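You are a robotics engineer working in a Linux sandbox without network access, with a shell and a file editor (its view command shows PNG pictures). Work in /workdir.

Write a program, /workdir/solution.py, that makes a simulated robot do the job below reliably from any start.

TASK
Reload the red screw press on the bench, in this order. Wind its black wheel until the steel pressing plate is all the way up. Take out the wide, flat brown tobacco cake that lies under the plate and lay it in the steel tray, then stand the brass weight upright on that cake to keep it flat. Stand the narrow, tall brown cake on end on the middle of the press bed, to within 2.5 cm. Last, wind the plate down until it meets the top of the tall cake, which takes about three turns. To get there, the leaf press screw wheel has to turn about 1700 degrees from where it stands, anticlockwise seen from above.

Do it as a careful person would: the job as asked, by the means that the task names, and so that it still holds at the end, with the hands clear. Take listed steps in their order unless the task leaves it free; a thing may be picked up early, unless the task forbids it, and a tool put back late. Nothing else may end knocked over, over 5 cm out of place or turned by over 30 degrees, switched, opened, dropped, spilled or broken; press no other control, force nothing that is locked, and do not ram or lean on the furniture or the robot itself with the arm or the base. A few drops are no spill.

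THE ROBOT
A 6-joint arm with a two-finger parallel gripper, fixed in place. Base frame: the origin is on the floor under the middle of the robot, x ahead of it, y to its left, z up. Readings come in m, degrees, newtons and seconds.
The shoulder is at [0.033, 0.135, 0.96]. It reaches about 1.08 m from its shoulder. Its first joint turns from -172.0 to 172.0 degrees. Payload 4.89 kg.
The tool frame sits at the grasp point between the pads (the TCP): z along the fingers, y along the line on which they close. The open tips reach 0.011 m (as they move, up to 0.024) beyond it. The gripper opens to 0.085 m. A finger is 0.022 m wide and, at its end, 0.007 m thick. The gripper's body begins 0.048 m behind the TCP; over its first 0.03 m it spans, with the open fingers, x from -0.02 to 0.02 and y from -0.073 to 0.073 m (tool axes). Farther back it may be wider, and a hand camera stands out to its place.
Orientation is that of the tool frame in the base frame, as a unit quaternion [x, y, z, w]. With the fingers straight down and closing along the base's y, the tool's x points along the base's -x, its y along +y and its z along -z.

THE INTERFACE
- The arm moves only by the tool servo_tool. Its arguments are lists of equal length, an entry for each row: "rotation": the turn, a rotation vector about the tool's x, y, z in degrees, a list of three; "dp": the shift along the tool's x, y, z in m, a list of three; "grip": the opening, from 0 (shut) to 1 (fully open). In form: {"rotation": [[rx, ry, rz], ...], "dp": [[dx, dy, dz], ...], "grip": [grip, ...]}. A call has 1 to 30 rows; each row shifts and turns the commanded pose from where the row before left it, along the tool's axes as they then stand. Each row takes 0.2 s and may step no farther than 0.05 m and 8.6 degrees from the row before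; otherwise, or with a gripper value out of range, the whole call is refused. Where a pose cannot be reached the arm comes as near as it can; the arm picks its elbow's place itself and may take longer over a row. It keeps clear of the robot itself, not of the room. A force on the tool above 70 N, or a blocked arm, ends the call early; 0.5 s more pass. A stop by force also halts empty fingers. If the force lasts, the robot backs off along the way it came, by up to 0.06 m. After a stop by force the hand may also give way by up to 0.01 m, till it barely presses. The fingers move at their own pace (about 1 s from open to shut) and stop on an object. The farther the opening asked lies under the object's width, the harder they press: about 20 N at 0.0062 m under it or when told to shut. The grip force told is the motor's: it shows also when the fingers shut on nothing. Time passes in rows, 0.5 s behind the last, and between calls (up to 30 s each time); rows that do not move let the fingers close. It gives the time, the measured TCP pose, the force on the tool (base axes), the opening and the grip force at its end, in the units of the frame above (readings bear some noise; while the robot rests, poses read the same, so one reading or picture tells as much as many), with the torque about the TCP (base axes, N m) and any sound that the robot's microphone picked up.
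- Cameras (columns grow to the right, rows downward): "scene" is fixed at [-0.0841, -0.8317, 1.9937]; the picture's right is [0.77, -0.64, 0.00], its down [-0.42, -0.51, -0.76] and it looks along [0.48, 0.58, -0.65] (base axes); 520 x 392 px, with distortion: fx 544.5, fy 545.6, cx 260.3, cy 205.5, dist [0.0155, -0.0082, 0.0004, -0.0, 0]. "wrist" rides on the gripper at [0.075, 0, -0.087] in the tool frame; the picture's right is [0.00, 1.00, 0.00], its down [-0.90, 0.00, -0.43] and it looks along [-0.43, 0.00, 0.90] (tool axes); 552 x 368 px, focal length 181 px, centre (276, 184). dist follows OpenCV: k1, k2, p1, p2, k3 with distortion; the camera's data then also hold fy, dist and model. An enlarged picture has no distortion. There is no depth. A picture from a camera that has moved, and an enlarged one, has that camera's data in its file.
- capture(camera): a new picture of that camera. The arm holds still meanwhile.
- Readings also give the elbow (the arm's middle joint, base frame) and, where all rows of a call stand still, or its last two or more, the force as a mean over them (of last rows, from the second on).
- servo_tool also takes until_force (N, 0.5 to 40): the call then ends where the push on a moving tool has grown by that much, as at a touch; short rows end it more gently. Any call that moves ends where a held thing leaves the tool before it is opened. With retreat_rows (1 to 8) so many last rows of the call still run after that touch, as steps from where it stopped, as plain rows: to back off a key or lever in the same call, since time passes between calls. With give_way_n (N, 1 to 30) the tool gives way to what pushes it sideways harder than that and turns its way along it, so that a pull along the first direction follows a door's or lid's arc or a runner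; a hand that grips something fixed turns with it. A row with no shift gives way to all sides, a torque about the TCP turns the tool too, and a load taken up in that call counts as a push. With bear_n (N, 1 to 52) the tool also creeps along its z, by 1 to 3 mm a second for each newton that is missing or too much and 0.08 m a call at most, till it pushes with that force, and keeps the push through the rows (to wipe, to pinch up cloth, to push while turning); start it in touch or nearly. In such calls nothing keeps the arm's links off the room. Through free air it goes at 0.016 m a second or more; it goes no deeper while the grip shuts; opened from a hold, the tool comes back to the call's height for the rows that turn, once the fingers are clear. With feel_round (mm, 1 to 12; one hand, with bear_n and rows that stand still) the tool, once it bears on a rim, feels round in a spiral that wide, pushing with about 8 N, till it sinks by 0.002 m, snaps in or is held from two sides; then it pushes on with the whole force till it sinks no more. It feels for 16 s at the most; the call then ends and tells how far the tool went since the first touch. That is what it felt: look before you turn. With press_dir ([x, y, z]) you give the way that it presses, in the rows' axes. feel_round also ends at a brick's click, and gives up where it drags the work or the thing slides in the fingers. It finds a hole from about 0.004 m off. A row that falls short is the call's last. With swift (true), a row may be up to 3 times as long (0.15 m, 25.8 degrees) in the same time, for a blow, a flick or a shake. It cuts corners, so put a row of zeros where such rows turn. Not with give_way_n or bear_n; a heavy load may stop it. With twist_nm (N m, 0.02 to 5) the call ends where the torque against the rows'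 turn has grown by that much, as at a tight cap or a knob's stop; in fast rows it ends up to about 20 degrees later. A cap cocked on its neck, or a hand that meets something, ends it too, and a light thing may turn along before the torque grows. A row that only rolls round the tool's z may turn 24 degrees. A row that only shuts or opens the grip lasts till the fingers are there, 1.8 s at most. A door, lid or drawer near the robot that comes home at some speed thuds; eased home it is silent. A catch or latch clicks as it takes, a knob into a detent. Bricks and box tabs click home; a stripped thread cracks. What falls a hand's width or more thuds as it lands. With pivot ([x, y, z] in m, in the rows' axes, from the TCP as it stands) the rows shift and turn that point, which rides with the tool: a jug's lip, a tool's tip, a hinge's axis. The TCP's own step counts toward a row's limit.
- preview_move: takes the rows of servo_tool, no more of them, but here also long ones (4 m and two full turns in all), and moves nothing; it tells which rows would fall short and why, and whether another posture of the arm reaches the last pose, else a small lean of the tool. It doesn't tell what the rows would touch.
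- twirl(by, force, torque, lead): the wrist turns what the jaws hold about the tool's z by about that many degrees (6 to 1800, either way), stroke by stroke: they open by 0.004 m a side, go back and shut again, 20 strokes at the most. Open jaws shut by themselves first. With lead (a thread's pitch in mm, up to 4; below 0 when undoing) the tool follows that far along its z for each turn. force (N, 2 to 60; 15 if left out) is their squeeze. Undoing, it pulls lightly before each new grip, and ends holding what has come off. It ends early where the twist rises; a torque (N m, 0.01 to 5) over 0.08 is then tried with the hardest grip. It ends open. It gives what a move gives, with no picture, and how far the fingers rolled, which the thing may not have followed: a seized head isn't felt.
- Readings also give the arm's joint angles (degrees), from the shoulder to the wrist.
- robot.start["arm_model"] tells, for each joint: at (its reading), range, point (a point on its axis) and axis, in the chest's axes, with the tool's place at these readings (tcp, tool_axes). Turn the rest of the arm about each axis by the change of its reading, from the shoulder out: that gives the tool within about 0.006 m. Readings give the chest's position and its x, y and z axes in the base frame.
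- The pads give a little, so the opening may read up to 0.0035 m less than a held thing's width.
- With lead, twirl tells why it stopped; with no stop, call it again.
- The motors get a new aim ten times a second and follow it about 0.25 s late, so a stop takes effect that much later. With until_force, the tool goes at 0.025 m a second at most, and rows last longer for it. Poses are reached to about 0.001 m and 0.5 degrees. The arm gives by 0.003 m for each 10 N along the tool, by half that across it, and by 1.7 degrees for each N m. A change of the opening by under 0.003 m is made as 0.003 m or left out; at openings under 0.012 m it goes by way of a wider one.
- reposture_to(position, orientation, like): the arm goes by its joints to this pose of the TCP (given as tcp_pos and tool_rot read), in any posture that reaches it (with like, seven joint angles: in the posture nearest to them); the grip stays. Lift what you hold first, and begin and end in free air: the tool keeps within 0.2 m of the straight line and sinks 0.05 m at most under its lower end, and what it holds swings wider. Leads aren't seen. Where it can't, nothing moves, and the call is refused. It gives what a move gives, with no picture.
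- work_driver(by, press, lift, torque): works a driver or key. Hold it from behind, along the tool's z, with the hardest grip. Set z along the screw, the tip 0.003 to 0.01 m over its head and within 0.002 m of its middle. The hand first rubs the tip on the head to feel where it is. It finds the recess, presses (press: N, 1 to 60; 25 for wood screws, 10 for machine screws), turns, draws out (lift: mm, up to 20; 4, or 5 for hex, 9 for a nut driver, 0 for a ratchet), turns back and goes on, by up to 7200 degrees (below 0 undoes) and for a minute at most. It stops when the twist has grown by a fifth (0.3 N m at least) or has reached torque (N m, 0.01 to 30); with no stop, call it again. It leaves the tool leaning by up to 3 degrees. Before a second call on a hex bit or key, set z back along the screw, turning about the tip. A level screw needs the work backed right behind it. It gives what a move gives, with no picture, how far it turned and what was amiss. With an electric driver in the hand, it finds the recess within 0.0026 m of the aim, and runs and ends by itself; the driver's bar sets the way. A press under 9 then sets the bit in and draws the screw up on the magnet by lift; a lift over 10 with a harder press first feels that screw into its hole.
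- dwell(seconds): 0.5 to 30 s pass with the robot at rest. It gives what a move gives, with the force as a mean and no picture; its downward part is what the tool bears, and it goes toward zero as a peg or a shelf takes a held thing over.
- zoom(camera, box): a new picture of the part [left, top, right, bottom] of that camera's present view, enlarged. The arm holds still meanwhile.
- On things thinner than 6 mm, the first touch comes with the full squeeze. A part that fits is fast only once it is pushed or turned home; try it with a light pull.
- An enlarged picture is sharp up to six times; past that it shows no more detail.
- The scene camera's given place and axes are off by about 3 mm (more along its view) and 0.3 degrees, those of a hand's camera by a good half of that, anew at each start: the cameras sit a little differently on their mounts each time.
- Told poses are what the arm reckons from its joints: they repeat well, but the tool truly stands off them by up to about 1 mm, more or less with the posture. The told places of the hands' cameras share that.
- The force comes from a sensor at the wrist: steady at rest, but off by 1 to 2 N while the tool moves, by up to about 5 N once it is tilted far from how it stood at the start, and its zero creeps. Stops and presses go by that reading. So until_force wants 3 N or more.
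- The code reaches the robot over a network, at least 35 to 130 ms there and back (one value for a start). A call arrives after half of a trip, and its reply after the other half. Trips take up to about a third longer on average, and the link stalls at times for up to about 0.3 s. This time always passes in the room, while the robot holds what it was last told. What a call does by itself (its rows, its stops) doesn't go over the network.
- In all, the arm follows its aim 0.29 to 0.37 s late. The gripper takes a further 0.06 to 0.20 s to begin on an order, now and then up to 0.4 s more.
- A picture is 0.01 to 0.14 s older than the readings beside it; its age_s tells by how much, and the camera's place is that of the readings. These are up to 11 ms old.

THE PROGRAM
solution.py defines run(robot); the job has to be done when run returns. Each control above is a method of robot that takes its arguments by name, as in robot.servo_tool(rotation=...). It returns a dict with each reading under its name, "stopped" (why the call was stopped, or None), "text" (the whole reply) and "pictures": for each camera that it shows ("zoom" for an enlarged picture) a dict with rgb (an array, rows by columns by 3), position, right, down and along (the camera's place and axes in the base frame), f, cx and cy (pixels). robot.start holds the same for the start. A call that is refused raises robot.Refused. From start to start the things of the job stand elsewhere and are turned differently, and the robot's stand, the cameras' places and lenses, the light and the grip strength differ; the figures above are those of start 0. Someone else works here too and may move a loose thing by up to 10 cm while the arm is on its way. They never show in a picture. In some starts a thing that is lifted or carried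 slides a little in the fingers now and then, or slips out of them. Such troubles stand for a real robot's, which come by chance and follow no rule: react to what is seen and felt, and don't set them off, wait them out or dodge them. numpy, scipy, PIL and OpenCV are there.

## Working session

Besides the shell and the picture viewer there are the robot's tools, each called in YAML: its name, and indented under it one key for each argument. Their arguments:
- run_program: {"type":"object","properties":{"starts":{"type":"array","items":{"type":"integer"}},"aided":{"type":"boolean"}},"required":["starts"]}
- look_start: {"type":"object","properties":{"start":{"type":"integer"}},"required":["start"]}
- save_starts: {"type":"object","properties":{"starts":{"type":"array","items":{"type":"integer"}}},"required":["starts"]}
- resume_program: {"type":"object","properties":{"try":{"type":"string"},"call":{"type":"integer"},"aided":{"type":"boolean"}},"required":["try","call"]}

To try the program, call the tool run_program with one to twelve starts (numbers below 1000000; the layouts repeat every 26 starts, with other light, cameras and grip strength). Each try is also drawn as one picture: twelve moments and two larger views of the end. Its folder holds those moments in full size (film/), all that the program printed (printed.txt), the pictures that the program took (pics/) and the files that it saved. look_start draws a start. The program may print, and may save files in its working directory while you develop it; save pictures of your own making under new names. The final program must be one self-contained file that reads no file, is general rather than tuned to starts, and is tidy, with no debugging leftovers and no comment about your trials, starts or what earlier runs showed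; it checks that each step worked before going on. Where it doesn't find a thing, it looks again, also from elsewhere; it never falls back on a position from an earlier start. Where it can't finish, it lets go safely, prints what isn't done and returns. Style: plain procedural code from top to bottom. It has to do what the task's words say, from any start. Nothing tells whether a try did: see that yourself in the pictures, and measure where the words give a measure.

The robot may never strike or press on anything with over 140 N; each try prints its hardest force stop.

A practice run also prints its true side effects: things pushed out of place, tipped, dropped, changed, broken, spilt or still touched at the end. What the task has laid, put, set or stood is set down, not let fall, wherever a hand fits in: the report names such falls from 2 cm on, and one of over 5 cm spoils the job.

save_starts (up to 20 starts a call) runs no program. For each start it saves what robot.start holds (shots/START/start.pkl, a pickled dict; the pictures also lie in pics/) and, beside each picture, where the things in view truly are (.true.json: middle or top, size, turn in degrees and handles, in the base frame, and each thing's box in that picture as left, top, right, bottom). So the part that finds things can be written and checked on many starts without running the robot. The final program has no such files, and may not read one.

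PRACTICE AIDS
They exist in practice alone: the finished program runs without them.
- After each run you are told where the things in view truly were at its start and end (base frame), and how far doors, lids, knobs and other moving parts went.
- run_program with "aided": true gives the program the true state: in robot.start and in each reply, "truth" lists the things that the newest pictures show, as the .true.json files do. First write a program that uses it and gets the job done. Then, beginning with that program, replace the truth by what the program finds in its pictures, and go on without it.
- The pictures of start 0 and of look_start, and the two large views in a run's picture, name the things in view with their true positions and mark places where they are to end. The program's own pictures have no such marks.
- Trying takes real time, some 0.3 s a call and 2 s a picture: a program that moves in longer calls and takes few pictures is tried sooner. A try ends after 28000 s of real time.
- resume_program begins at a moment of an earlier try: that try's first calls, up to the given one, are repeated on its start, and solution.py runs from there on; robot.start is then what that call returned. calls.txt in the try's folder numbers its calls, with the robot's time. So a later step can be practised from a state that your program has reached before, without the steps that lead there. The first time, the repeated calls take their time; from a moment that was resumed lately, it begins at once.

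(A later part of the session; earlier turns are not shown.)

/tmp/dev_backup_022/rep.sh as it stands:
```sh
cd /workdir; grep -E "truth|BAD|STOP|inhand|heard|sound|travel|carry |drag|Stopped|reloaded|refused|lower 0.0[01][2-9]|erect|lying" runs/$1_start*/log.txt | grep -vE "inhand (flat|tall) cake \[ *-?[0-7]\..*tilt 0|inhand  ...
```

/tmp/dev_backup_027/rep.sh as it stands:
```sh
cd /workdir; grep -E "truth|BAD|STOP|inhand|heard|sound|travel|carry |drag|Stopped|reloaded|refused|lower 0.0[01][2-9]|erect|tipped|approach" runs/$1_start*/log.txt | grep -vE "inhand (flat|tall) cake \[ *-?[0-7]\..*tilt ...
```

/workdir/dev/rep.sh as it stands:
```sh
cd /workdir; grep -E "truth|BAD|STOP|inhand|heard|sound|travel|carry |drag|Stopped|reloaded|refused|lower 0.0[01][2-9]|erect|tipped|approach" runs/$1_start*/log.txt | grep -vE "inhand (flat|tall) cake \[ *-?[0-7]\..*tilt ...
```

run_program:
  starts: [130,131,132,133,134,135,136,137,139,140,141,142]
  aided: true

```text
start 130: the program ran to its end; ended at 289 s after 155 calls; force stops 0; side effects: none; picture: runs/037_start130/film.png
truly, at the start (base frame, m): leaf press screw wheel middle [0.789, -0.118, 1.119], turned to 1700.0 degrees (shut 0.0, open 2240.0); pressed tobacco cake middle [0.78, -0.12, 0.862], turned 90.0 degrees; parts tray top [0.75, -0.39, 0.824], turned -180.0 degrees; test weight middle [0.55, -0.25, 0.851], turned 90.0 degrees; pressed tobacco cake middle [0.56, -0.1, 0.842], turned 90.0 degrees; leaf press bed top [0.78, -0.12, 0.85], turned -90.0 degrees; leaf drying cabinet vent damper middle [0.647, 0.32, 1.43], turned to -0.0 degrees (shut 0.0, open 90.0); leaf drying cabinet door middle [0.589, 0.418, 1.152], turned to 0.0 degrees (shut 0.0, open 110.0)
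truly, at the end (base frame, m): pressed tobacco cake middle [0.73, -0.39, 0.836], turned 35.0 degrees; parts tray top [0.75, -0.39, 0.824], turned -180.0 degrees; test weight middle [0.727, -0.391, 0.879], turned 97.0 degrees; pressed tobacco cake middle [0.781, -0.122, 0.872], turned 101.0 degrees; leaf press bed top [0.78, -0.12, 0.85], turned -90.0 degrees; parts tray middle [0.75, -0.39, 0.835], turned -180.0 degrees; leaf press platen middle [0.78, -0.12, 0.912], slid to 0.0273 (shut 0.0, open 0.056); gloves drawer middle [0.645, -0.2, 0.701], slid to 0.0 (shut 0.0, open 0.348); leaf conditioner door middle [0.59, -0.721, 0.993], turned to 0.0 degrees (shut 0.0, open 110.0)
truly, parts that move: leaf press screw wheel turns from 0 (shut) to 2240 (open) degrees: 1700 at the start, -0 to 1700.4 on the way, 1093.7 at the end; leaf drying cabinet vent damper turns from 0 (shut) to 90 (open) degrees: -0 at the start, -0 to -0 on the way, -0 at the end; leaf drying cabinet door turns from 0 (shut) to 110 (open) degrees: 0 at the start, 0 to 0 on the way, 0 at the end; leaf press needle turns from 0 (shut) to 180 (open) degrees: -0 at the start, -0 to -0 on the way, -0 at the end; leaf press platen slides from 0 (shut) to 56 (open) mm: 42.5 at the start, 0 to 42.5 on the way, 27.3 at the end; gloves drawer slides from 0 (shut) to 348 (open) mm: 0 at the start, 0 to 0 on the way, 0 at the end; leaf conditioner door turns from 0 (shut) to 110 (open) degrees: 0 at the start, 0 to 0 on the way, 0 at the end; tags drawer slides from 0 (shut) to 348 (open) mm: 0 at the start, 0 to 0 on the way, 0 at the end
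The press is reloaded. t 288.6 calls 155

start 131: the program ran to its end; ended at 277 s after 146 calls; force stops 0; side effects: none; picture: runs/037_start131/film.png
truly, at the start (base frame, m): leaf press screw wheel middle [0.839, 0.232, 1.119], turned to 1700.0 degrees (shut 0.0, open 2240.0); parts tray top [0.8, -0.04, 0.824], turned -180.0 degrees; test weight middle [0.6, 0.1, 0.851], turned 90.0 degrees; pressed tobacco cake middle [0.61, 0.25, 0.842], turned 90.0 degrees
truly, at the end (base frame, m): leaf press screw wheel middle [0.828, 0.221, 1.119], turned to 1094.5 degrees (shut 0.0, open 2240.0); pressed tobacco cake middle [0.781, -0.04, 0.836], turned 95.0 degrees; parts tray top [0.8, -0.04, 0.824], turned -180.0 degrees; test weight middle [0.78, -0.04, 0.879], turned 61.0 degrees; parts tray middle [0.8, -0.04, 0.835], turned -180.0 degrees; gloves drawer middle [0.695, 0.15, 0.701], slid to 0.0 (shut 0.0, open 0.348); leaf press platen middle [0.83, 0.23, 0.912], slid to 0.0274 (shut 0.0, open 0.056); leaf conditioner door middle [0.64, -0.371, 0.993], turned to 0.0 degrees (shut 0.0, open 110.0)
truly, parts that move: leaf press screw wheel turns from 0 (shut) to 2240 (open) degrees: 1700 at the start, -0 to 1700 on the way, 1094.5 at the end; leaf press needle turns from 0 (shut) to 180 (open) degrees: -0 at the start, -0 to -0 on the way, -0 at the end; leaf press platen slides from 0 (shut) to 56 (open) mm: 42.5 at the start, 0 to 42.5 on the way, 27.4 at the end; gloves drawer slides from 0 (shut) to 348 (open) mm: 0 at the start, 0 to 0 on the way, 0 at the end; leaf conditioner door turns from 0 (shut) to 110 (open) degrees: 0 at the start, 0 to 0 on the way, 0 at the end; tags drawer slides from 0 (shut) to 348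 (open) mm: 0 at the start, 0 to 0 on the way, 0 at the end
The press is reloaded. t 276.6 calls 146

start 132: the program ran to its end; ended at 279 s after 149 calls; force stops 0; side effects: none; picture: runs/037_start132/film.png
truly, at the start (base frame, m): leaf press screw wheel middle [0.686, -0.359, 1.119], turned to 1700.0 degrees (shut 0.0, open 2240.0); parts tray top [0.467, -0.523, 0.824], turned 135.0 degrees; test weight middle [0.424, -0.283, 0.851], turned 45.0 degrees; pressed tobacco cake middle [0.537, -0.184, 0.842], turned 45.0 degrees; leaf conditioner door middle [0.119, -0.644, 0.993], turned to 0.0 degrees (shut 0.0, open 110.0); leaf conditioner timer dial middle [-0.04, -0.801, 1.01], turned to -0.0 degrees (shut 0.0, open 120.0)
truly, at the end (base frame, m): leaf press screw wheel middle [0.671, -0.358, 1.119], turned to 1094.5 degrees (shut 0.0, open 2240.0); pressed tobacco cake middle [0.454, -0.512, 0.836], turned 53.0 degrees; test weight middle [0.453, -0.512, 0.879], turned 38.0 degrees; parts tray middle [0.467, -0.523, 0.835], turned 135.0 degrees; gloves drawer middle [0.527, -0.315, 0.701], slid to 0.0 (shut 0.0, open 0.348); leaf press platen middle [0.679, -0.354, 0.912], slid to 0.0274 (shut 0.0, open 0.056); leaf conditioner door middle [0.119, -0.644, 0.993], turned to 0.0 degrees (shut 0.0, open 110.0)
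truly, parts that move: leaf press screw wheel turns from 0 (shut) to 2240 (open) degrees: 1700 at the start, -0 to 1700 on the way, 1094.5 at the end; leaf conditioner door turns from 0 (shut) to 110 (open) degrees: 0 at the start, 0 to 0 on the way, 0 at the end; leaf conditioner timer dial turns from 0 (shut) to 120 (open) degrees: -0 at the start, -0 to -0 on the way, -0 at the end; leaf press needle turns from 0 (shut) to 180 (open) degrees: -0 at the start, -0 to -0 on the way, -0 at the end; leaf press platen slides from 0 (shut) to 56 (open) mm: 42.5 at the start, 0 to 42.5 on the way, 27.4 at the end; gloves drawer slides from 0 (shut) to 348 (open) mm: 0 at the start, 0 to 0 on the way, 0 at the end; tags drawer slides from 0 (shut) to 348 (open) mm: 0 at the start, 0 to 0 on the way, 0 at the end
The press is reloaded. t 279.0 calls 149

start 133: the program ran to its end; ended at 278 s after 154 calls; force stops 0; side effects: none; picture: runs/037_start133/film.png
truly, at the start (base frame, m): leaf press screw wheel middle [0.739, 0.332, 1.119], turned to 1700.0 degrees (shut 0.0, open 2240.0); parts tray top [0.7, 0.06, 0.824], turned -180.0 degrees; test weight middle [0.5, 0.2, 0.851], turned 90.0 degrees; pressed tobacco cake middle [0.51, 0.35, 0.842], turned 90.0 degrees
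truly, at the end (base frame, m): leaf press screw wheel middle [0.728, 0.321, 1.119], turned to 1094.8 degrees (shut 0.0, open 2240.0); pressed tobacco cake middle [0.681, 0.058, 0.836], turned 86.0 degrees; parts tray top [0.7, 0.06, 0.824], turned -180.0 degrees; test weight middle [0.679, 0.056, 0.879], turned 38.0 degrees; parts tray middle [0.7, 0.06, 0.835], turned -180.0 degrees; leaf conditioner door middle [0.539, -0.271, 0.993], turned to 0.0 degrees (shut 0.0, open 110.0); gloves drawer middle [0.595, 0.25, 0.701], slid to 0.0 (shut 0.0, open 0.348); leaf press platen middle [0.73, 0.33, 0.912], slid to 0.0274 (shut 0.0, open 0.056)
truly, parts that move: leaf press screw wheel turns from 0 (shut) to 2240 (open) degrees: 1700 at the start, 0 to 1701 on the way, 1094.8 at the end; leaf press needle turns from 0 (shut) to 180 (open) degrees: -0 at the start, -0 to -0 on the way, -0 at the end; leaf press platen slides from 0 (shut) to 56 (open) mm: 42.5 at the start, 0 to 42.5 on the way, 27.4 at the end; gloves drawer slides from 0 (shut) to 348 (open) mm: 0 at the start, 0 to 0 on the way, 0 at the end; leaf conditioner door turns from 0 (shut) to 110 (open) degrees: 0 at the start, 0 to 0 on the way, 0 at the end; tags drawer slides from 0 (shut) to 348 (open) mm: 0 at the start, 0 to 0 on the way, 0 at the end
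The press is reloaded. t 278.0 calls 154

start 134: the program ran to its end; ended at 283 s after 163 calls; force stops 0; side effects: none; picture: runs/037_start134/film.png
truly, at the start (base frame, m): leaf press screw wheel middle [0.789, 0.082, 1.119], turned to 1700.0 degrees (shut 0.0, open 2240.0); parts tray top [0.75, -0.19, 0.824], turned -180.0 degrees; test weight middle [0.55, -0.05, 0.851], turned 90.0 degrees; pressed tobacco cake middle [0.56, 0.1, 0.842], turned 90.0 degrees
truly, at the end (base frame, m): leaf press screw wheel middle [0.778, 0.071, 1.119], turned to 1094.6 degrees (shut 0.0, open 2240.0); pressed tobacco cake middle [0.735, -0.19, 0.836], turned 78.0 degrees; parts tray top [0.75, -0.19, 0.824], turned -180.0 degrees; test weight middle [0.734, -0.191, 0.879], turned 80.0 degrees; parts tray middle [0.75, -0.19, 0.835], turned -180.0 degrees; leaf press platen middle [0.78, 0.08, 0.912], slid to 0.0274 (shut 0.0, open 0.056); gloves drawer middle [0.645, 0.0, 0.701], slid to 0.0 (shut 0.0, open 0.348); leaf conditioner door middle [0.59, -0.521, 0.993], turned to 0.0 degrees (shut 0.0, open 110.0)
truly, parts that move: leaf press screw wheel turns from 0 (shut) to 2240 (open) degrees: 1700 at the start, -0 to 1700 on the way, 1094.6 at the end; leaf press needle turns from 0 (shut) to 180 (open) degrees: -0 at the start, -0 to -0 on the way, -0 at the end; leaf press platen slides from 0 (shut) to 56 (open) mm: 42.5 at the start, 0 to 42.5 on the way, 27.4 at the end; gloves drawer slides from 0 (shut) to 348 (open) mm: 0 at the start, 0 to 0 on the way, 0 at the end; leaf conditioner door turns from 0 (shut) to 110 (open) degrees: 0 at the start, 0 to 0 on the way, 0 at the end; tags drawer slides from 0 (shut) to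 348 (open) mm: 0 at the start, 0 to 0 on the way, 0 at the end
The press is reloaded. t 282.6 calls 163

start 135: the program ran to its end; ended at 275 s after 148 calls; force stops 0; side effects: none; picture: runs/037_start135/film.png
truly, at the start (base frame, m): leaf press screw wheel middle [0.324, 0.722, 1.119], turned to 1700.0 degrees (shut 0.0, open 2240.0); parts tray top [0.488, 0.502, 0.824], turned -135.0 degrees; test weight middle [0.247, 0.46, 0.851], turned 135.0 degrees; pressed tobacco cake middle [0.148, 0.573, 0.842], turned 135.0 degrees; leaf press bed top [0.318, 0.714, 0.85], turned -45.0 degrees; leaf conditioner door middle [0.609, 0.154, 0.993], turned to 0.0 degrees (shut 0.0, open 110.0)
truly, at the end (base frame, m): leaf press screw wheel middle [0.323, 0.706, 1.119], turned to 1094.6 degrees (shut 0.0, open 2240.0); pressed tobacco cake middle [0.474, 0.488, 0.836], turned 136.0 degrees; parts tray top [0.488, 0.502, 0.824], turned -135.0 degrees; test weight middle [0.474, 0.487, 0.879], turned 89.0 degrees; parts tray middle [0.488, 0.502, 0.835], turned -135.0 degrees; leaf conditioner door middle [0.609, 0.154, 0.993], turned to 0.0 degrees (shut 0.0, open 110.0); gloves drawer middle [0.279, 0.562, 0.701], slid to 0.0 (shut 0.0, open 0.348); leaf press platen middle [0.318, 0.714, 0.912], slid to 0.0274 (shut 0.0, open 0.056)
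truly, parts that move: leaf press screw wheel turns from 0 (shut) to 2240 (open) degrees: 1700 at the start, -0 to 1700 on the way, 1094.6 at the end; leaf conditioner door turns from 0 (shut) to 110 (open) degrees: 0 at the start, 0 to 0 on the way, 0 at the end; leaf press needle turns from 0 (shut) to 180 (open) degrees: -0 at the start, -0 to -0 on the way, -0 at the end; leaf press platen slides from 0 (shut) to 56 (open) mm: 42.5 at the start, 0 to 42.5 on the way, 27.4 at the end; gloves drawer slides from 0 (shut) to 348 (open) mm: 0 at the start, 0 to 0 on the way, 0 at the end; tags drawer slides from 0 (shut) to 348 (open) mm: 0 at the start, 0 to 0 on the way, 0 at the end
The press is reloaded. t 275.1 calls 148

start 136: the program ran to its end; ended at 285 s after 160 calls; force stops 0; side effects: none; picture: runs/037_start136/film.png
truly, at the start (base frame, m): leaf press screw wheel middle [0.789, 0.082, 1.119], turned to 1700.0 degrees (shut 0.0, open 2240.0); parts tray top [0.75, -0.19, 0.824], turned 180.0 degrees; test weight middle [0.55, -0.05, 0.851], turned 90.0 degrees; pressed tobacco cake middle [0.56, 0.1, 0.842], turned 90.0 degrees
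truly, at the end (base frame, m): leaf press screw wheel middle [0.778, 0.071, 1.119], turned to 1094.4 degrees (shut 0.0, open 2240.0); pressed tobacco cake middle [0.733, -0.192, 0.836], turned 77.0 degrees; test weight middle [0.732, -0.193, 0.879], turned 80.0 degrees; parts tray middle [0.75, -0.19, 0.835], turned 180.0 degrees; leaf press platen middle [0.78, 0.08, 0.912], slid to 0.0274 (shut 0.0, open 0.056); gloves drawer middle [0.645, 0.0, 0.701], slid to 0.0 (shut 0.0, open 0.348); leaf conditioner door middle [0.589, -0.521, 0.993], turned to 0.0 degrees (shut 0.0, open 110.0)
truly, parts that move: leaf press screw wheel turns from 0 (shut) to 2240 (open) degrees: 1700 at the start, -0 to 1701 on the way, 1094.4 at the end; leaf press needle turns from 0 (shut) to 180 (open) degrees: -0 at the start, -0 to -0 on the way, -0 at the end; leaf press platen slides from 0 (shut) to 56 (open) mm: 42.5 at the start, 0 to 42.5 on the way, 27.4 at the end; gloves drawer slides from 0 (shut) to 348 (open) mm: 0 at the start, 0 to 0 on the way, 0 at the end; leaf conditioner door turns from 0 (shut) to 110 (open) degrees: 0 at the start, 0 to 0 on the way, 0 at the end; tags drawer slides from 0 (shut) to 348 (open) mm: 0 at the start, 0 to 0 on the way, 0 at the end
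The press is reloaded. t 284.6 calls 160

start 137: the program ran to its end; ended at 314 s after 166 calls; force stops 0; side effects: none; picture: runs/037_start137/film.png
truly, at the start (base frame, m): leaf press screw wheel middle [0.789, 0.082, 1.119], turned to 1700.0 degrees (shut 0.0, open 2240.0); parts tray top [0.75, -0.19, 0.824], turned -180.0 degrees; test weight middle [0.55, -0.05, 0.851], turned 90.0 degrees; pressed tobacco cake middle [0.56, 0.1, 0.842], turned 90.0 degrees
truly, at the end (base frame, m): leaf press screw wheel middle [0.778, 0.071, 1.119], turned to 1094.6 degrees (shut 0.0, open 2240.0); pressed tobacco cake middle [0.732, -0.189, 0.836], turned 100.0 degrees; parts tray top [0.75, -0.19, 0.824], turned -180.0 degrees; test weight middle [0.732, -0.188, 0.879], turned 80.0 degrees; parts tray middle [0.75, -0.19, 0.835], turned -180.0 degrees; leaf press platen middle [0.78, 0.08, 0.912], slid to 0.0274 (shut 0.0, open 0.056); gloves drawer middle [0.645, 0.0, 0.701], slid to 0.0 (shut 0.0, open 0.348); leaf conditioner door middle [0.59, -0.521, 0.993], turned to 0.0 degrees (shut 0.0, open 110.0)
truly, parts that move: leaf press screw wheel turns from 0 (shut) to 2240 (open) degrees: 1700 at the start, -0 to 1700 on the way, 1094.6 at the end; leaf press needle turns from 0 (shut) to 180 (open) degrees: -0 at the start, -0 to -0 on the way, -0 at the end; leaf press platen slides from 0 (shut) to 56 (open) mm: 42.5 at the start, 0 to 42.5 on the way, 27.4 at the end; gloves drawer slides from 0 (shut) to 348 (open) mm: 0 at the start, 0 to 0 on the way, 0 at the end; leaf conditioner door turns from 0 (shut) to 110 (open) degrees: 0 at the start, 0 to 0 on the way, 0 at the end; tags drawer slides from 0 (shut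) to 348 (open) mm: 0 at the start, 0 to 0 on the way, 0 at the end
The press is reloaded. t 313.8 calls 166

start 139: the program ran to its end; ended at 285 s after 153 calls; force stops 0; side effects: none; picture: runs/037_start139/film.png
truly, at the start (base frame, m): leaf press screw wheel middle [0.686, -0.288, 1.119], turned to 1700.0 degrees (shut 0.0, open 2240.0); pressed tobacco cake middle [0.679, -0.283, 0.862], turned 45.0 degrees; parts tray top [0.467, -0.453, 0.824], turned 135.0 degrees; test weight middle [0.424, -0.212, 0.851], turned 45.0 degrees; pressed tobacco cake middle [0.537, -0.113, 0.842], turned 45.0 degrees; leaf press bed top [0.679, -0.283, 0.85], turned -135.0 degrees
truly, at the end (base frame, m): leaf press screw wheel middle [0.671, -0.288, 1.119], turned to 1094.7 degrees (shut 0.0, open 2240.0); pressed tobacco cake middle [0.454, -0.442, 0.836], turned 53.0 degrees; parts tray top [0.467, -0.453, 0.824], turned 135.0 degrees; test weight middle [0.451, -0.441, 0.879], turned 38.0 degrees; pressed tobacco cake middle [0.68, -0.285, 0.872], turned -11.0 degrees; leaf press bed top [0.679, -0.283, 0.85], turned -135.0 degrees; parts tray middle [0.467, -0.453, 0.835], turned 135.0 degrees; gloves drawer middle [0.527, -0.244, 0.701], slid to 0.0 (shut 0.0, open 0.348); leaf press platen middle [0.679, -0.283, 0.912], slid to 0.0274 (shut 0.0, open 0.056); leaf conditioner door middle [0.119, -0.573, 0.993], turned to 0.0 degrees (shut 0.0, open 110.0)
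truly, parts that move: leaf press screw wheel turns from 0 (shut) to 2240 (open) degrees: 1700 at the start, -0 to 1700.2 on the way, 1094.7 at the end; leaf press needle turns from 0 (shut) to 180 (open) degrees: -0 at the start, -0 to -0 on the way, -0 at the end; leaf press platen slides from 0 (shut) to 56 (open) mm: 42.5 at the start, 0 to 42.5 on the way, 27.4 at the end; gloves drawer slides from 0 (shut) to 348 (open) mm: 0 at the start, 0 to 0 on the way, 0 at the end; leaf conditioner door turns from 0 (shut) to 110 (open) degrees: 0 at the start, 0 to 0 on the way, 0 at the end; tags drawer slides from 0 (shut) to 348 (open) mm: 0 at the start, 0 to 0 on the way, 0 at the end
The press is reloaded. t 284.2 calls 153

start 140: the program ran to its end; ended at 300 s after 154 calls; force stops 0; side effects: none; picture: runs/037_start140/film.png
truly, at the start (base frame, m): leaf press screw wheel middle [0.686, -0.359, 1.119], turned to 1700.0 degrees (shut 0.0, open 2240.0); parts tray top [0.467, -0.523, 0.824], turned 135.0 degrees; test weight middle [0.424, -0.283, 0.851], turned 45.0 degrees; pressed tobacco cake middle [0.537, -0.184, 0.842], turned 45.0 degrees
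truly, at the end (base frame, m): leaf press screw wheel middle [0.671, -0.358, 1.119], turned to 1094.8 degrees (shut 0.0, open 2240.0); pressed tobacco cake middle [0.456, -0.511, 0.836], turned 50.0 degrees; test weight middle [0.455, -0.511, 0.879], turned 39.0 degrees; parts tray middle [0.467, -0.523, 0.835], turned 135.0 degrees; gloves drawer middle [0.527, -0.315, 0.701], slid to 0.0 (shut 0.0, open 0.348); leaf press platen middle [0.679, -0.354, 0.912], slid to 0.0274 (shut 0.0, open 0.056); leaf conditioner door middle [0.119, -0.644, 0.993], turned to 0.0 degrees (shut 0.0, open 110.0)
truly, parts that move: leaf press screw wheel turns from 0 (shut) to 2240 (open) degrees: 1700 at the start, -0 to 1700 on the way, 1094.8 at the end; leaf press needle turns from 0 (shut) to 180 (open) degrees: -0 at the start, -0 to -0 on the way, -0 at the end; leaf press platen slides from 0 (shut) to 56 (open) mm: 42.5 at the start, 0 to 42.5 on the way, 27.4 at the end; gloves drawer slides from 0 (shut) to 348 (open) mm: 0 at the start, 0 to 0 on the way, 0 at the end; leaf conditioner door turns from 0 (shut) to 110 (open) degrees: 0 at the start, 0 to 0 on the way, 0 at the end; tags drawer slides from 0 (shut) to 348 (open) mm: 0 at the start, 0 to 0 on the way, 0 at the end
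The press is reloaded. t 299.2 calls 154

start 141: the program ran to its end; ended at 300 s after 159 calls; force stops 0; side effects: none; picture: runs/037_start141/film.png
truly, at the start (base frame, m): leaf press screw wheel middle [0.616, -0.43, 1.119], turned to 1700.0 degrees (shut 0.0, open 2240.0); parts tray top [0.396, -0.594, 0.824], turned 135.0 degrees; test weight middle [0.353, -0.354, 0.851], turned 45.0 degrees; pressed tobacco cake middle [0.467, -0.255, 0.842], turned 45.0 degrees; leaf drying cabinet vent damper middle [0.825, -0.019, 1.43], turned to -0.0 degrees (shut 0.0, open 90.0); leaf drying cabinet door middle [0.854, 0.091, 1.152], turned to 0.0 degrees (shut 0.0, open 110.0)
truly, at the end (base frame, m): leaf press screw wheel middle [0.6, -0.429, 1.119], turned to 1094.0 degrees (shut 0.0, open 2240.0); pressed tobacco cake middle [0.383, -0.583, 0.836], turned 13.0 degrees; test weight middle [0.382, -0.582, 0.879], turned 54.0 degrees; parts tray middle [0.396, -0.594, 0.835], turned 135.0 degrees; leaf press platen middle [0.608, -0.424, 0.912], slid to 0.0273 (shut 0.0, open 0.056); leaf conditioner door middle [0.048, -0.715, 0.993], turned to 0.0 degrees (shut 0.0, open 110.0)
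truly, parts that move: leaf press screw wheel turns from 0 (shut) to 2240 (open) degrees: 1700 at the start, -0 to 1700 on the way, 1094 at the end; leaf drying cabinet vent damper turns from 0 (shut) to 90 (open) degrees: -0 at the start, -0 to -0 on the way, -0 at the end; leaf drying cabinet door turns from 0 (shut) to 110 (open) degrees: 0 at the start, 0 to 0 on the way, 0 at the end; leaf press needle turns from 0 (shut) to 180 (open) degrees: -0 at the start, -0 to -0 on the way, -0 at the end; leaf press platen slides from 0 (shut) to 56 (open) mm: 42.5 at the start, 0 to 42.5 on the way, 27.3 at the end; gloves drawer slides from 0 (shut) to 348 (open) mm: 0 at the start, 0 to 0 on the way, 0 at the end; leaf conditioner door turns from 0 (shut) to 110 (open) degrees: 0 at the start, 0 to 0 on the way, 0 at the end
The press is reloaded. t 299.1 calls 159

start 142: the program ran to its end; ended at 281 s after 150 calls; force stops 0; side effects: none; picture: runs/037_start142/film.png
truly, at the start (base frame, m): leaf press screw wheel middle [0.739, 0.332, 1.119], turned to 1700.0 degrees (shut 0.0, open 2240.0); pressed tobacco cake middle [0.73, 0.33, 0.862], turned 90.0 degrees; parts tray top [0.7, 0.06, 0.824], turned -180.0 degrees; test weight middle [0.5, 0.2, 0.851], turned 90.0 degrees; pressed tobacco cake middle [0.51, 0.35, 0.842], turned 90.0 degrees
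truly, at the end (base frame, m): leaf press screw wheel middle [0.728, 0.321, 1.119], turned to 1094.7 degrees (shut 0.0, open 2240.0); pressed tobacco cake middle [0.68, 0.062, 0.836], turned 89.0 degrees; parts tray top [0.7, 0.06, 0.824], turned -180.0 degrees; test weight middle [0.678, 0.067, 0.879], turned 48.0 degrees; pressed tobacco cake middle [0.731, 0.332, 0.872], turned 37.0 degrees; leaf press bed top [0.73, 0.33, 0.85], turned -90.0 degrees; parts tray middle [0.7, 0.06, 0.835], turned -180.0 degrees; leaf conditioner door middle [0.539, -0.271, 0.993], turned to 0.0 degrees (shut 0.0, open 110.0); gloves drawer middle [0.595, 0.25, 0.701], slid to 0.0 (shut 0.0, open 0.348); leaf press platen middle [0.73, 0.33, 0.912], slid to 0.0274 (shut 0.0, open 0.056)
truly, parts that move: leaf press screw wheel turns from 0 (shut) to 2240 (open) degrees: 1700 at the start, -0 to 1700 on the way, 1094.7 at the end; leaf press needle turns from 0 (shut) to 180 (open) degrees: -0 at the start, -0 to -0 on the way, -0 at the end; leaf press platen slides from 0 (shut) to 56 (open) mm: 42.5 at the start, 0 to 42.5 on the way, 27.4 at the end; gloves drawer slides from 0 (shut) to 348 (open) mm: 0 at the start, 0 to 0 on the way, 0 at the end; leaf conditioner door turns from 0 (shut) to 110 (open) degrees: 0 at the start, 0 to 0 on the way, 0 at the end; tags drawer slides from 0 (shut) to 348 (open) mm: 0 at the start, 0 to 0 on the way, 0 at the end
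The press is reloaded. t 281.0 calls 150
```

```bash
cd /workdir; sh dev/rep.sh 037 | grep -v "travel \[-0.33 -0.06"
```

```text
start130/ truth weight [-0.2317 -0.1271  0.851 ] -> [-0.2243 -0.0702  0.851 ] tilt 0 yaw 90.0 tcp [-0.2974 -0.093   0.9234]
start130/ truth weight [-0.2243 -0.0702  0.851 ] -> [-0.2231 -0.0542  0.851 ] tilt 0 yaw 90.0 tcp None
start130/ truth weight [-0.2231 -0.0542  0.851 ] -> [-0.221  -0.0382  0.851 ] tilt 0 yaw 90.0 tcp [-0.2975 -0.093   0.9234]
start130/ inhand weight [-5.8753  1.0168 13.2188] tilt 0 at [-0.1524 -0.2108  0.899 ] gap 0.0422 t 159.6
start130/ The press is reloaded.
start131/ inhand weight [ 5.4762 -0.1772  5.1856] tilt 0 at [-0.1558 -0.2336  0.899 ] gap 0.0416 t 158.5
start131/ The press is reloaded.
start132/ The press is reloaded.
start133/ inhand weight [ 5.8943 -0.2004  7.1943] tilt 0 at [-0.1586 -0.2315  0.899 ] gap 0.042 t 150.5
start133/ truth tall cake [-0.2167  0.0232  0.842 ] -> [-0.125  -0.0038  0.842 ] tilt 0 yaw 88.0 tcp [-0.2568 -0.0087  0.8813]
start133/ The press is reloaded.
start134/ The press is reloaded.
start135/ The press is reloaded.
start136/ inhand weight [ 5.3362 -0.2101  5.4028] tilt 0 at [-0.1538 -0.242   0.899 ] gap 0.042 t 163.4
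start136/ The press is reloaded.
start137/ truth flat cake [-0.0016 -0.0002  0.862 ] -> [-0.0078 -0.0862  0.862 ] tilt 0 yaw 89.0 tcp [-0.0555  0.0006  0.8926]
start137/ The press is reloaded.
start139/ inhand flat cake [-8.8962  0.7192  8.9884] tilt 2 at [-0.0598 -0.0008  0.864 ] gap 0.0584 t 98.7
start139/ [100.1] lower 0.0031 True [-2.8274 -0.431   0.9   ] 0.0584
start139/ inhand flat cake [-4.3817 -0.0669 17.2249] tilt 1 at [-0.1575 -0.2393  0.879 ] gap 0.0584 t 120.2
start139/ inhand weight [5.0289 0.2479 5.4999] tilt 0 at [-0.1561 -0.2322  0.9   ] gap 0.042 t 154.9
start139/ The press is reloaded.
start140/ The press is reloaded.
start141/ truth flat cake [0.0006 0.0004 0.862 ] -> [0.0149 0.064  0.862 ] tilt 0 yaw 36.0 tcp [-0.0545 -0.0001  0.8914]
start141/ truth flat cake [0.0149 0.064  0.862 ] -> [0.017  0.0718 0.862 ] tilt 0 yaw 37.0 tcp None
start141/ [117.2] drag in [-0.0042  0.0717  0.8922] False [-2.9684  0.8535 -0.1   ] [0.0179 0.0743 0.85  ]
start141/ truth flat cake [0.017  0.0732 0.862 ] -> [-0.0538 -0.0016  0.862 ] tilt 0 yaw 37.0 tcp [-0.0715 -0.0036  0.8928]
start141/ [123.9] drag end [-0.0715 -0.0036  0.8928] [-1.4815  2.0531  5.1   ]
start141/ The press is reloaded.
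start142/ truth flat cake [-0.0023 -0.0022  0.862 ] -> [-0.0023  0.0008  0.862 ] tilt 0 yaw 91.0 tcp [-0.0059  0.0004  0.8721]
start142/ inhand flat cake [-8.1285 -0.2192  7.3437] tilt 0 at [-0.0613  0.0007  0.867 ] gap 0.0588 t 96.3
start142/ inhand flat cake [-8.5728  0.2936 13.253 ] tilt 0 at [-0.1685 -0.2397  0.88  ] gap 0.0588 t 119.8
start142/ The press is reloaded.
```

```bash
cd /workdir; ls; wc -l dev/p*.py solution.py; cat dev/p0_head.py dev/p1_motion.py
```

```text
__pycache__
dev
pics
runs
shots
solution.py
start0
    62 dev/p0_head.py
   299 dev/p1_motion.py
   368 dev/p2_vision.py
   674 dev/p3_task.py
    66 dev/p9_dev.py
  1469 solution.py
  2938 total
"""Reloads the screw press: plate up, flat cake into the tray, weight on it, tall cake in, plate down.

Once the press is found, places are given in its frame: the origin is on the floor under the screw,
x points to the back of the bench, y to the left and z up. Lengths are in m, angles in degrees.
"""
from itertools import product
from types import SimpleNamespace

import cv2
import numpy as np
from scipy.ndimage import map_coordinates
from scipy.optimize import minimize
from scipy.spatial.transform import Rotation

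# The bench and the press. A box is (low corner, high corner).
BENCH_Z, BED_Z = 0.82, 0.85
BASE = ((-0.09, -0.15, BENCH_Z), (0.09, 0.15, BED_Z))
BEAM = ((-0.03, -0.15, 1.02), (0.03, 0.15, 1.066))
BEVEL = 0.005                           # of the base's and the beam's edges
GAUGE = ((-0.047, -0.104, 1.018), (-0.03, -0.056, 1.066))
COLUMN_Y, COLUMN_R = 0.128, 0.012
PLATE_X, PLATE_Y, PLATE_THICK, PLATE_BEVEL = 0.06, 0.10, 0.014, 0.0015
PLATE_UP_Z = 0.9225                     # the plate's underside at its upper stop
PITCH = 0.009                           # plate travel for one turn
TURN_UP = 1700                          # from where the wheel stands to that stop
WHEEL_Z, WHEEL_R = 1.108, 0.085         # the rim's underside, and the radius on which the handle stands
HANDLE_R, HANDLE_FOOT_Z, HANDLE_TOP_Z = 0.009, 1.121, 1.18
# What stands round the press: bench, wall, drying cabinet and conditioner.
FURNITURE = [((-0.34, -1.0, 0.0), (0.3, 1.0, BENCH_Z)), ((0.24, -1.0, 0.0), (0.5, 1.0, 2.5)),
             ((-0.24, 0.32, 0.0), (0.3, 0.8, 1.52)), ((-0.205, -1.0, 0.0), (0.3, -0.44, 1.17))]
LEAVES = ((-0.285, 0.165, BENCH_Z), (-0.195, 0.315, 0.846))     # a tied stack, as brown as the cakes

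# The loose things, each a stack of cylinders (radius, bottom, top). The fingertips grip it grip_z over its foot.
FLAT = SimpleNamespace(name="flat cake", radius=0.030, height=0.024, grip_z=0.005, dip=43,
                       stack=[(0.0286, 0.001, 0.0227)])
TALL = SimpleNamespace(name="tall cake", radius=0.019, height=0.045, grip_z=0.007, dip=33,
                       stack=[(0.0182, 0.0018, 0.0436)])
WEIGHT = SimpleNamespace(name="weight", radius=0.021, height=0.061, grip_z=0.008, dip=38,
                         stack=[(0.0202, 0, 0.038), (0.0075, 0.038, 0.0495), (0.0112, 0.0495, 0.0605)])
THINGS = FLAT, TALL, WEIGHT
TRAY_X, TRAY_Y, TRAY_FLOOR_Z, TRAY_RIM_Z = 0.10, 0.07, 0.824, 0.85

# The robot's own mast and the head on it, in the base frame: (foot, radius, height).
MAST = [((-0.082, -0.165, 0.0), 0.045, 1.45), ((-0.11, -0.195, 1.45), 0.1, 0.2)]

# The hand. "Dip" is how far the fingers point below level, "heading" where they point in plan.
FULL_GAP = 0.085
PAD_MIDDLE = 0.007                      # beyond the TCP, with the fingers nearly shut
CRANK_DIP, CRANK_Z = 20, 1.165
LOW_DIP = 18                            # to reach under the plate
DOORSTEP = np.array([-0.06, 0.0, BED_Z])  # on the bed, where both dips fit: the grip is changed here
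# Places and dips from which the hand's camera sees the bench.
OVERVIEW, FRONT = ((-0.33, -0.06, 1.0), 48), ((-0.21, 0, 0.94), LOW_DIP)
VIEWPOINTS = [OVERVIEW, FRONT, ((-0.23, 0, 0.915), 15), ((-0.22, -0.26, 1.0), 45), ((-0.3, 0.14, 1.0), 45)]

S = SimpleNamespace()                   # the robot, its newest readings and what is known of the bench


class GiveUp(Exception):
    """The job cannot go on."""


# ---------------------------------------------------------------- geometry

def level(heading):
    """The level unit vector of a heading."""
    return np.array([np.cos(np.radians(heading)), np.sin(np.radians(heading)), 0.0])


def bearing(v):
    return np.degrees(np.arctan2(v[1], v[0]))


def wrap(angle):
    return (angle + 180) % 360 - 180


def up(height):
    return np.array([0.0, 0.0, height])


def turn_z(angle):
    return np.column_stack([level(angle), level(angle + 90), up(1)])


def axes_along(axis):
    """Axes whose z is the given unit vector."""
    return tool_axes(bearing(axis), -np.degrees(np.arcsin(np.clip(axis[2], -1, 1))))


def tool_axes(heading, dip):
    """The tool's axes with the fingers closing level and the camera on top."""
    z = level(heading) * np.cos(np.radians(dip)) - up(np.sin(np.radians(dip)))
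    y = level(heading - 90)
    return np.column_stack([np.cross(y, z), y, z])


def to_local(p):
    return (np.asarray(p, float) - S.origin) @ S.axes


def to_base(p):
    return S.axes @ p + S.origin


def shift_frame(x, y, yaw):
    """Moves the working frame onto a press that was seen at x, y, yaw in it."""
    S.origin = to_base(np.array([x, y, 0.0]))
    S.axes = S.axes @ turn_z(yaw)


def measure_arm(start):
    """The arm's link lengths and sideways offsets, from its model."""
    model = start["arm_model"]
    point, axis = np.array(model["point"]), np.array(model["axis"])
    side = (point - point[0]) @ axis[1]
    return SimpleNamespace(
        root=point[0] + start["chest position"], side=side, limits=np.array(model["range"]),
        upper=np.linalg.norm(point[3] - point[1] - (side[3] - side[1]) * axis[1]),
        fore=np.linalg.norm(point[4] - point[3]), wrist=abs((point[6] - point[5]) @ axis[5]),
        hand=abs((model["tcp"] - point[5]) @ axis[6]))


def posture(p, R):
    """The arm's posture at a pose, with elbow and wrist up; None if it is out of reach.

    Gives the joint angles, spheres (x, y, z, radius) along the links, and how far the arm is from its limits.
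    """
    arm, root, z = S.arm, to_local(S.arm.root), R[:, 2]
    knuckle = p - arm.hand * z
    span = np.hypot(*(knuckle - root)[:2])
    slack = span - arm.side[5] - 0.025
    if slack < 0:
        return None
    swing = bearing(knuckle - root) - np.degrees(np.arcsin(arm.side[5] / span))
    out, left = level(swing), level(swing + 90)
    rise = np.cross(z, left) / np.linalg.norm(np.cross(z, left))
    wrist = knuckle + arm.wrist * rise
    u, v = (wrist - root) @ out, (wrist - root)[2]
    cosine = (u * u + v * v - arm.upper ** 2 - arm.fore ** 2) / (2 * arm.upper * arm.fore)
    if abs(cosine) > 0.97:
        return None
    bend = np.arccos(cosine)
    lean = np.arctan2(u, v) - np.arctan2(arm.fore * np.sin(bend), arm.upper + arm.fore * cosine)
    joints = np.degrees([0, lean, 0, bend, lean + bend + np.arctan2(rise[2], rise @ out) - np.pi,
                         -np.arccos(z @ left), np.arctan2(-rise @ R[:, 1], rise @ R[:, 0])])
    joints[0] = wrap(swing + bearing(S.axes[:, 0]))
    margin = np.array([3, 3, 0, 8, 4, 22, 5])
    if np.any(joints < arm.limits[:, 0] + margin) or np.any(joints > arm.limits[:, 1] - margin):
        return None
    elbow = root + arm.upper * (out * np.sin(lean) + up(np.cos(lean)))
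    fore_end = wrist + (arm.side[4] - arm.side[5]) * left
    links = [(root + arm.side[1] * left, elbow + arm.side[1] * left, 0.06),
             (elbow + (arm.side[1] + 0.02) * left, elbow + arm.side[3] * left, 0.062),
             (elbow + arm.side[3] * left, fore_end, 0.045), (fore_end - 0.02 * left, wrist, 0.044),
             (wrist + 0.02 * rise, knuckle, 0.044), (knuckle - 0.02 * z, p - 0.12 * z, 0.04)]
    spheres = np.vstack([np.c_[np.linspace(a, b, 9), np.full(9, r)] for a, b, r in links])
    in_base = spheres[:, :3] @ S.axes.T + S.origin
    slack = min(slack, *((post_distance(in_base, *post) - spheres[:, 3]).min() for post in MAST))
    return (joints, spheres, slack) if slack > 0 else None


def tip_reach(gap):
    """How far the fingertips stand out beyond the TCP at this opening."""
    return np.sqrt(0.057 ** 2 - (gap / 2 - 0.0063) ** 2) - 0.033


def hand_points(p, R, gap, tips):
    """Points on the hand's outline, with or without the lower edge of the fingertips, as spheres of no size."""
    width = 0.032 + gap / 2
    boxes = [((-0.053, -0.022, -0.121), (-0.032, 0.022, -0.085)), ((0.066, -0.013, -0.115), (0.096, 0.013, -0.082)),
             ((-0.02, -0.04, -0.085), (0.02, 0.04, -0.03)), ((-0.014, -width, -0.04), (0.014, width, -0.025)),
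             ((-0.014, -0.073, -0.095), (0.014, 0.073, -0.065)),
             ((-0.011 * tips, -gap / 2 - 0.012, -0.025), (0.011, gap / 2 + 0.012, tip_reach(gap)))]
    grid = np.stack(np.meshgrid(*[np.linspace(0, 1, n) for n in (2, 5, 3)]), -1).reshape(-1, 3)
    points = np.vstack([lo + grid * np.subtract(hi, lo) for lo, hi in boxes]) @ R.T + p
    return np.c_[points, np.zeros(len(points))]


def post_points(radius, heights, n=24):
    """Points round an upright cylinder, in a ring at each of the heights."""
    ring = radius * np.array([level(360 * k / n) for k in range(n)])
    return np.vstack([ring + up(z) for z in heights])


def plate_box(underside):
    return (-PLATE_X, -PLATE_Y, underside), (PLATE_X, PLATE_Y, underside + PLATE_THICK)


def box_distance(points, box):
    over = np.maximum(np.subtract(box[0], points), np.subtract(points, box[1]))
    return np.linalg.norm(np.maximum(over, 0), axis=1) + np.minimum(over.max(axis=1), 0)


def corner_distance(aside, above):
    return np.hypot(np.maximum(aside, 0), np.maximum(above, 0)) + np.minimum(np.maximum(aside, above), 0)


def post_distance(points, foot, radius, height):
    aside = np.linalg.norm(points[:, :2] - foot[:2], axis=1) - radius
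    return corner_distance(aside, np.abs(points[:, 2] - foot[2] - height / 2) - height / 2)


def beyond_tray(points):
    """How far points lie outside the tray's walls in plan; below zero within them."""
    over = np.abs((points[..., :2] - S.tray[:2]) @ turn_z(S.tray[2])[:2, :2]) - [TRAY_X, TRAY_Y]
    return corner_distance(over[..., 0], over[..., 1])


def clearance(p, R, gap=FULL_GAP, ignore=None, tips=False, loaded=False):
    """How near arm, hand and load come to anything known at this pose; -1 if it is out of reach."""
    found = posture(p, R)
    if found is None:
        return -1.0
    spheres = np.vstack([found[1], hand_points(p, R, gap, tips)])
    if loaded:
        spheres = np.vstack([spheres, np.c_[p + S.load @ R.T, np.zeros(len(S.load))]])
    c = spheres[:, :3]
    gaps = [box_distance(c, box) for box in FURNITURE + [LEAVES, BASE, BEAM, GAUGE, plate_box(S.plate_z)]]
    gaps += [post_distance(c, (0, y, BED_Z), COLUMN_R, 0.23) for y in (-COLUMN_Y, COLUMN_Y)]
    gaps.append(post_distance(c, (0, 0, WHEEL_Z), WHEEL_R + HANDLE_R, HANDLE_TOP_Z - WHEEL_Z))
    if S.tray is not None:
        gaps.append(corner_distance(np.abs(beyond_tray(c)) - 0.006, c[:, 2] - TRAY_RIM_Z))
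    for thing in THINGS:
        if thing is not ignore and thing.name in S.foot:
            gaps.append(post_distance(c, S.foot[thing.name], thing.radius, thing.height))
    # Links swing wider and less surely than the hand, so their room counts for less.
    room = np.min(gaps, axis=0) - spheres[:, 3]
    return min(found[2] / 4, np.where(spheres[:, 3] > 0.04, np.minimum(room / 2, room), room).min())


def facing(p):
    """The heading at which the arm reaches a point most naturally."""
    return bearing(p - to_local(S.arm.root))


def best_heading(poses_for, around, spread=40, **options):
    """The heading near `around` whose poses leave the most room, and that room."""
    def room(heading):
        return min(clearance(p, R, **options) for p, R in poses_for(heading))
    scored = [(min(room(h), 0.015) - 4e-5 * abs(h - around), h) for h in around + np.arange(-spread, spread + 1, 4)]
    heading = max(scored)[1]
    return heading, room(heading)


# ---------------------------------------------------------------- moving

def tool_pose():
    """The measured pose of the tool."""
    return to_local(S.now["tcp_pos"]), S.axes.T @ Rotation.from_quat(S.now["tool_rot"]).as_matrix()


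def aimed_pose():
    """The commanded pose of the tool, which the rows of a move build on."""
    return to_local(S.aim[0]), S.axes.T @ S.aim[1]


def note_aim(p, R):
    S.aim = to_base(p), S.axes @ R


def force():
    return np.array(S.now["contact_force"]) @ S.axes


def angle_between(A, B):
    return np.degrees(Rotation.from_matrix(A.T @ B).magnitude())


def line(start, end, step):
    """Poses from start (left out) to end, at most `step` and 7 degrees apart."""
    (p0, R0), (p1, R1) = start, end
    turn = Rotation.from_matrix(R0.T @ R1).as_rotvec()
    n = int(np.ceil(max(1, np.linalg.norm(p1 - p0) / step, np.degrees(np.linalg.norm(turn)) / 7)))
    return [(p0 + (p1 - p0) * k / n, R0 @ Rotation.from_rotvec(turn * k / n).as_matrix()) for k in range(1, n + 1)]


def follow(poses, **options):
    """Runs the tool through the poses. Returns why it stopped short, or None."""
    for first in range(0, len(poses), 30):
        path = [aimed_pose()] + poses[first:first + 30]
        steps = list(zip(path, path[1:]))
        S.now = S.robot.servo_tool(
            dp=[((p1 - p0) @ R0).tolist() for (p0, R0), (p1, _) in steps],
            rotation=[Rotation.from_matrix(R0.T @ R1).as_rotvec(degrees=True).tolist() for (_, R0), (_, R1) in steps],
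            grip=[S.grip] * len(steps), **options)
        stopped = S.now["stopped"] or ("a pose was out of reach" if "out of reach" in S.now["text"] else None)
        if stopped:
            p, R = tool_pose()
            if "on the row's line" in stopped:
                passed = [pose for a, b in steps for pose in [a] + line(a, b, 0.0005)]
                p, R = min(passed, key=lambda pose: np.linalg.norm(pose[0] - p) + 0.002 * angle_between(pose[1], R))
            note_aim(p, R)
            return stopped
        note_aim(*path[-1])
    return None


def move(p, R=None, step=0.03, **options):
    """Moves the tool on a straight line. Returns why it stopped short, or None."""
    start = aimed_pose()
    return follow(line(start, (p, start[1] if R is None else R), step), **options)


def settle():
    """In free air, takes out any drift between the reckoned and the measured pose."""
    target = aimed_pose()
    for wait in (True, False):
        p, R = tool_pose()
        if np.linalg.norm(p - target[0]) < 0.001 and angle_between(R, target[1]) < 0.4:
            return
        if not wait:
            note_aim(p, R)
        move(*target)


def set_gap(gap):
    S.grip = float(np.clip(gap / FULL_GAP, 0, 1))
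    follow([aimed_pose()])


def through(poses, step):
    """The path from the commanded pose through the given ones."""
    return [pose for a, b in zip([aimed_pose()] + poses, poses) for pose in line(a, b, step)]


def roomiest(routes, enough, skip=0, **options):
    """The first route that leaves enough room after `skip` legs, else the one that leaves the most; and that room."""
    best = None, -2.0
    for route in routes:
        stops = ([aimed_pose()] + route)[skip:]
        room = min(clearance(*pose, **options) for a, b in zip(stops, stops[1:]) for pose in line(a, b, 0.012))
        if room >= enough:
            return route, room
        if room > best[1]:
            best = route, room
    return best


def travel(p, R):
    """Takes the open, empty hand to a pose: directly if there is room, else over or round things."""
    S.grip = 1.0
    start, end = aimed_pose(), (p, R)
    routes = [[end]]
    for x, z in ((0, 0.96), (-0.2, 0.0), (-0.2, 1.0), (-0.26, 1.0), (-0.26, 1.1), (-0.22, 1.25)):
        def clear_of_press(q):
            return np.array([min(q[0], x), q[1], max(q[2], z)])
        via = clear_of_press((start[0] + p) / 2)
        routes += [[(via, tool_axes(facing(via), dip)), end] for dip in (25, 45, 65)]
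        routes.append([(clear_of_press(start[0]), start[1]), (clear_of_press(p), R), end])
    enough = min(0.02, *(clearance(*pose, tips=True) for pose in (start, end))) - 0.002
    route, room = roomiest(routes, enough, tips=True)
    if room < enough: log("travel", p, "room %.4f" % room, "enough %.4f" % enough, len(route))
    if room < min(0, enough):
        raise GiveUp("there is no clear way for the arm")
    stopped = follow(through(route, 0.04))
    if stopped:
        raise GiveUp("the arm was stopped on its way: " + stopped)
    settle()
```

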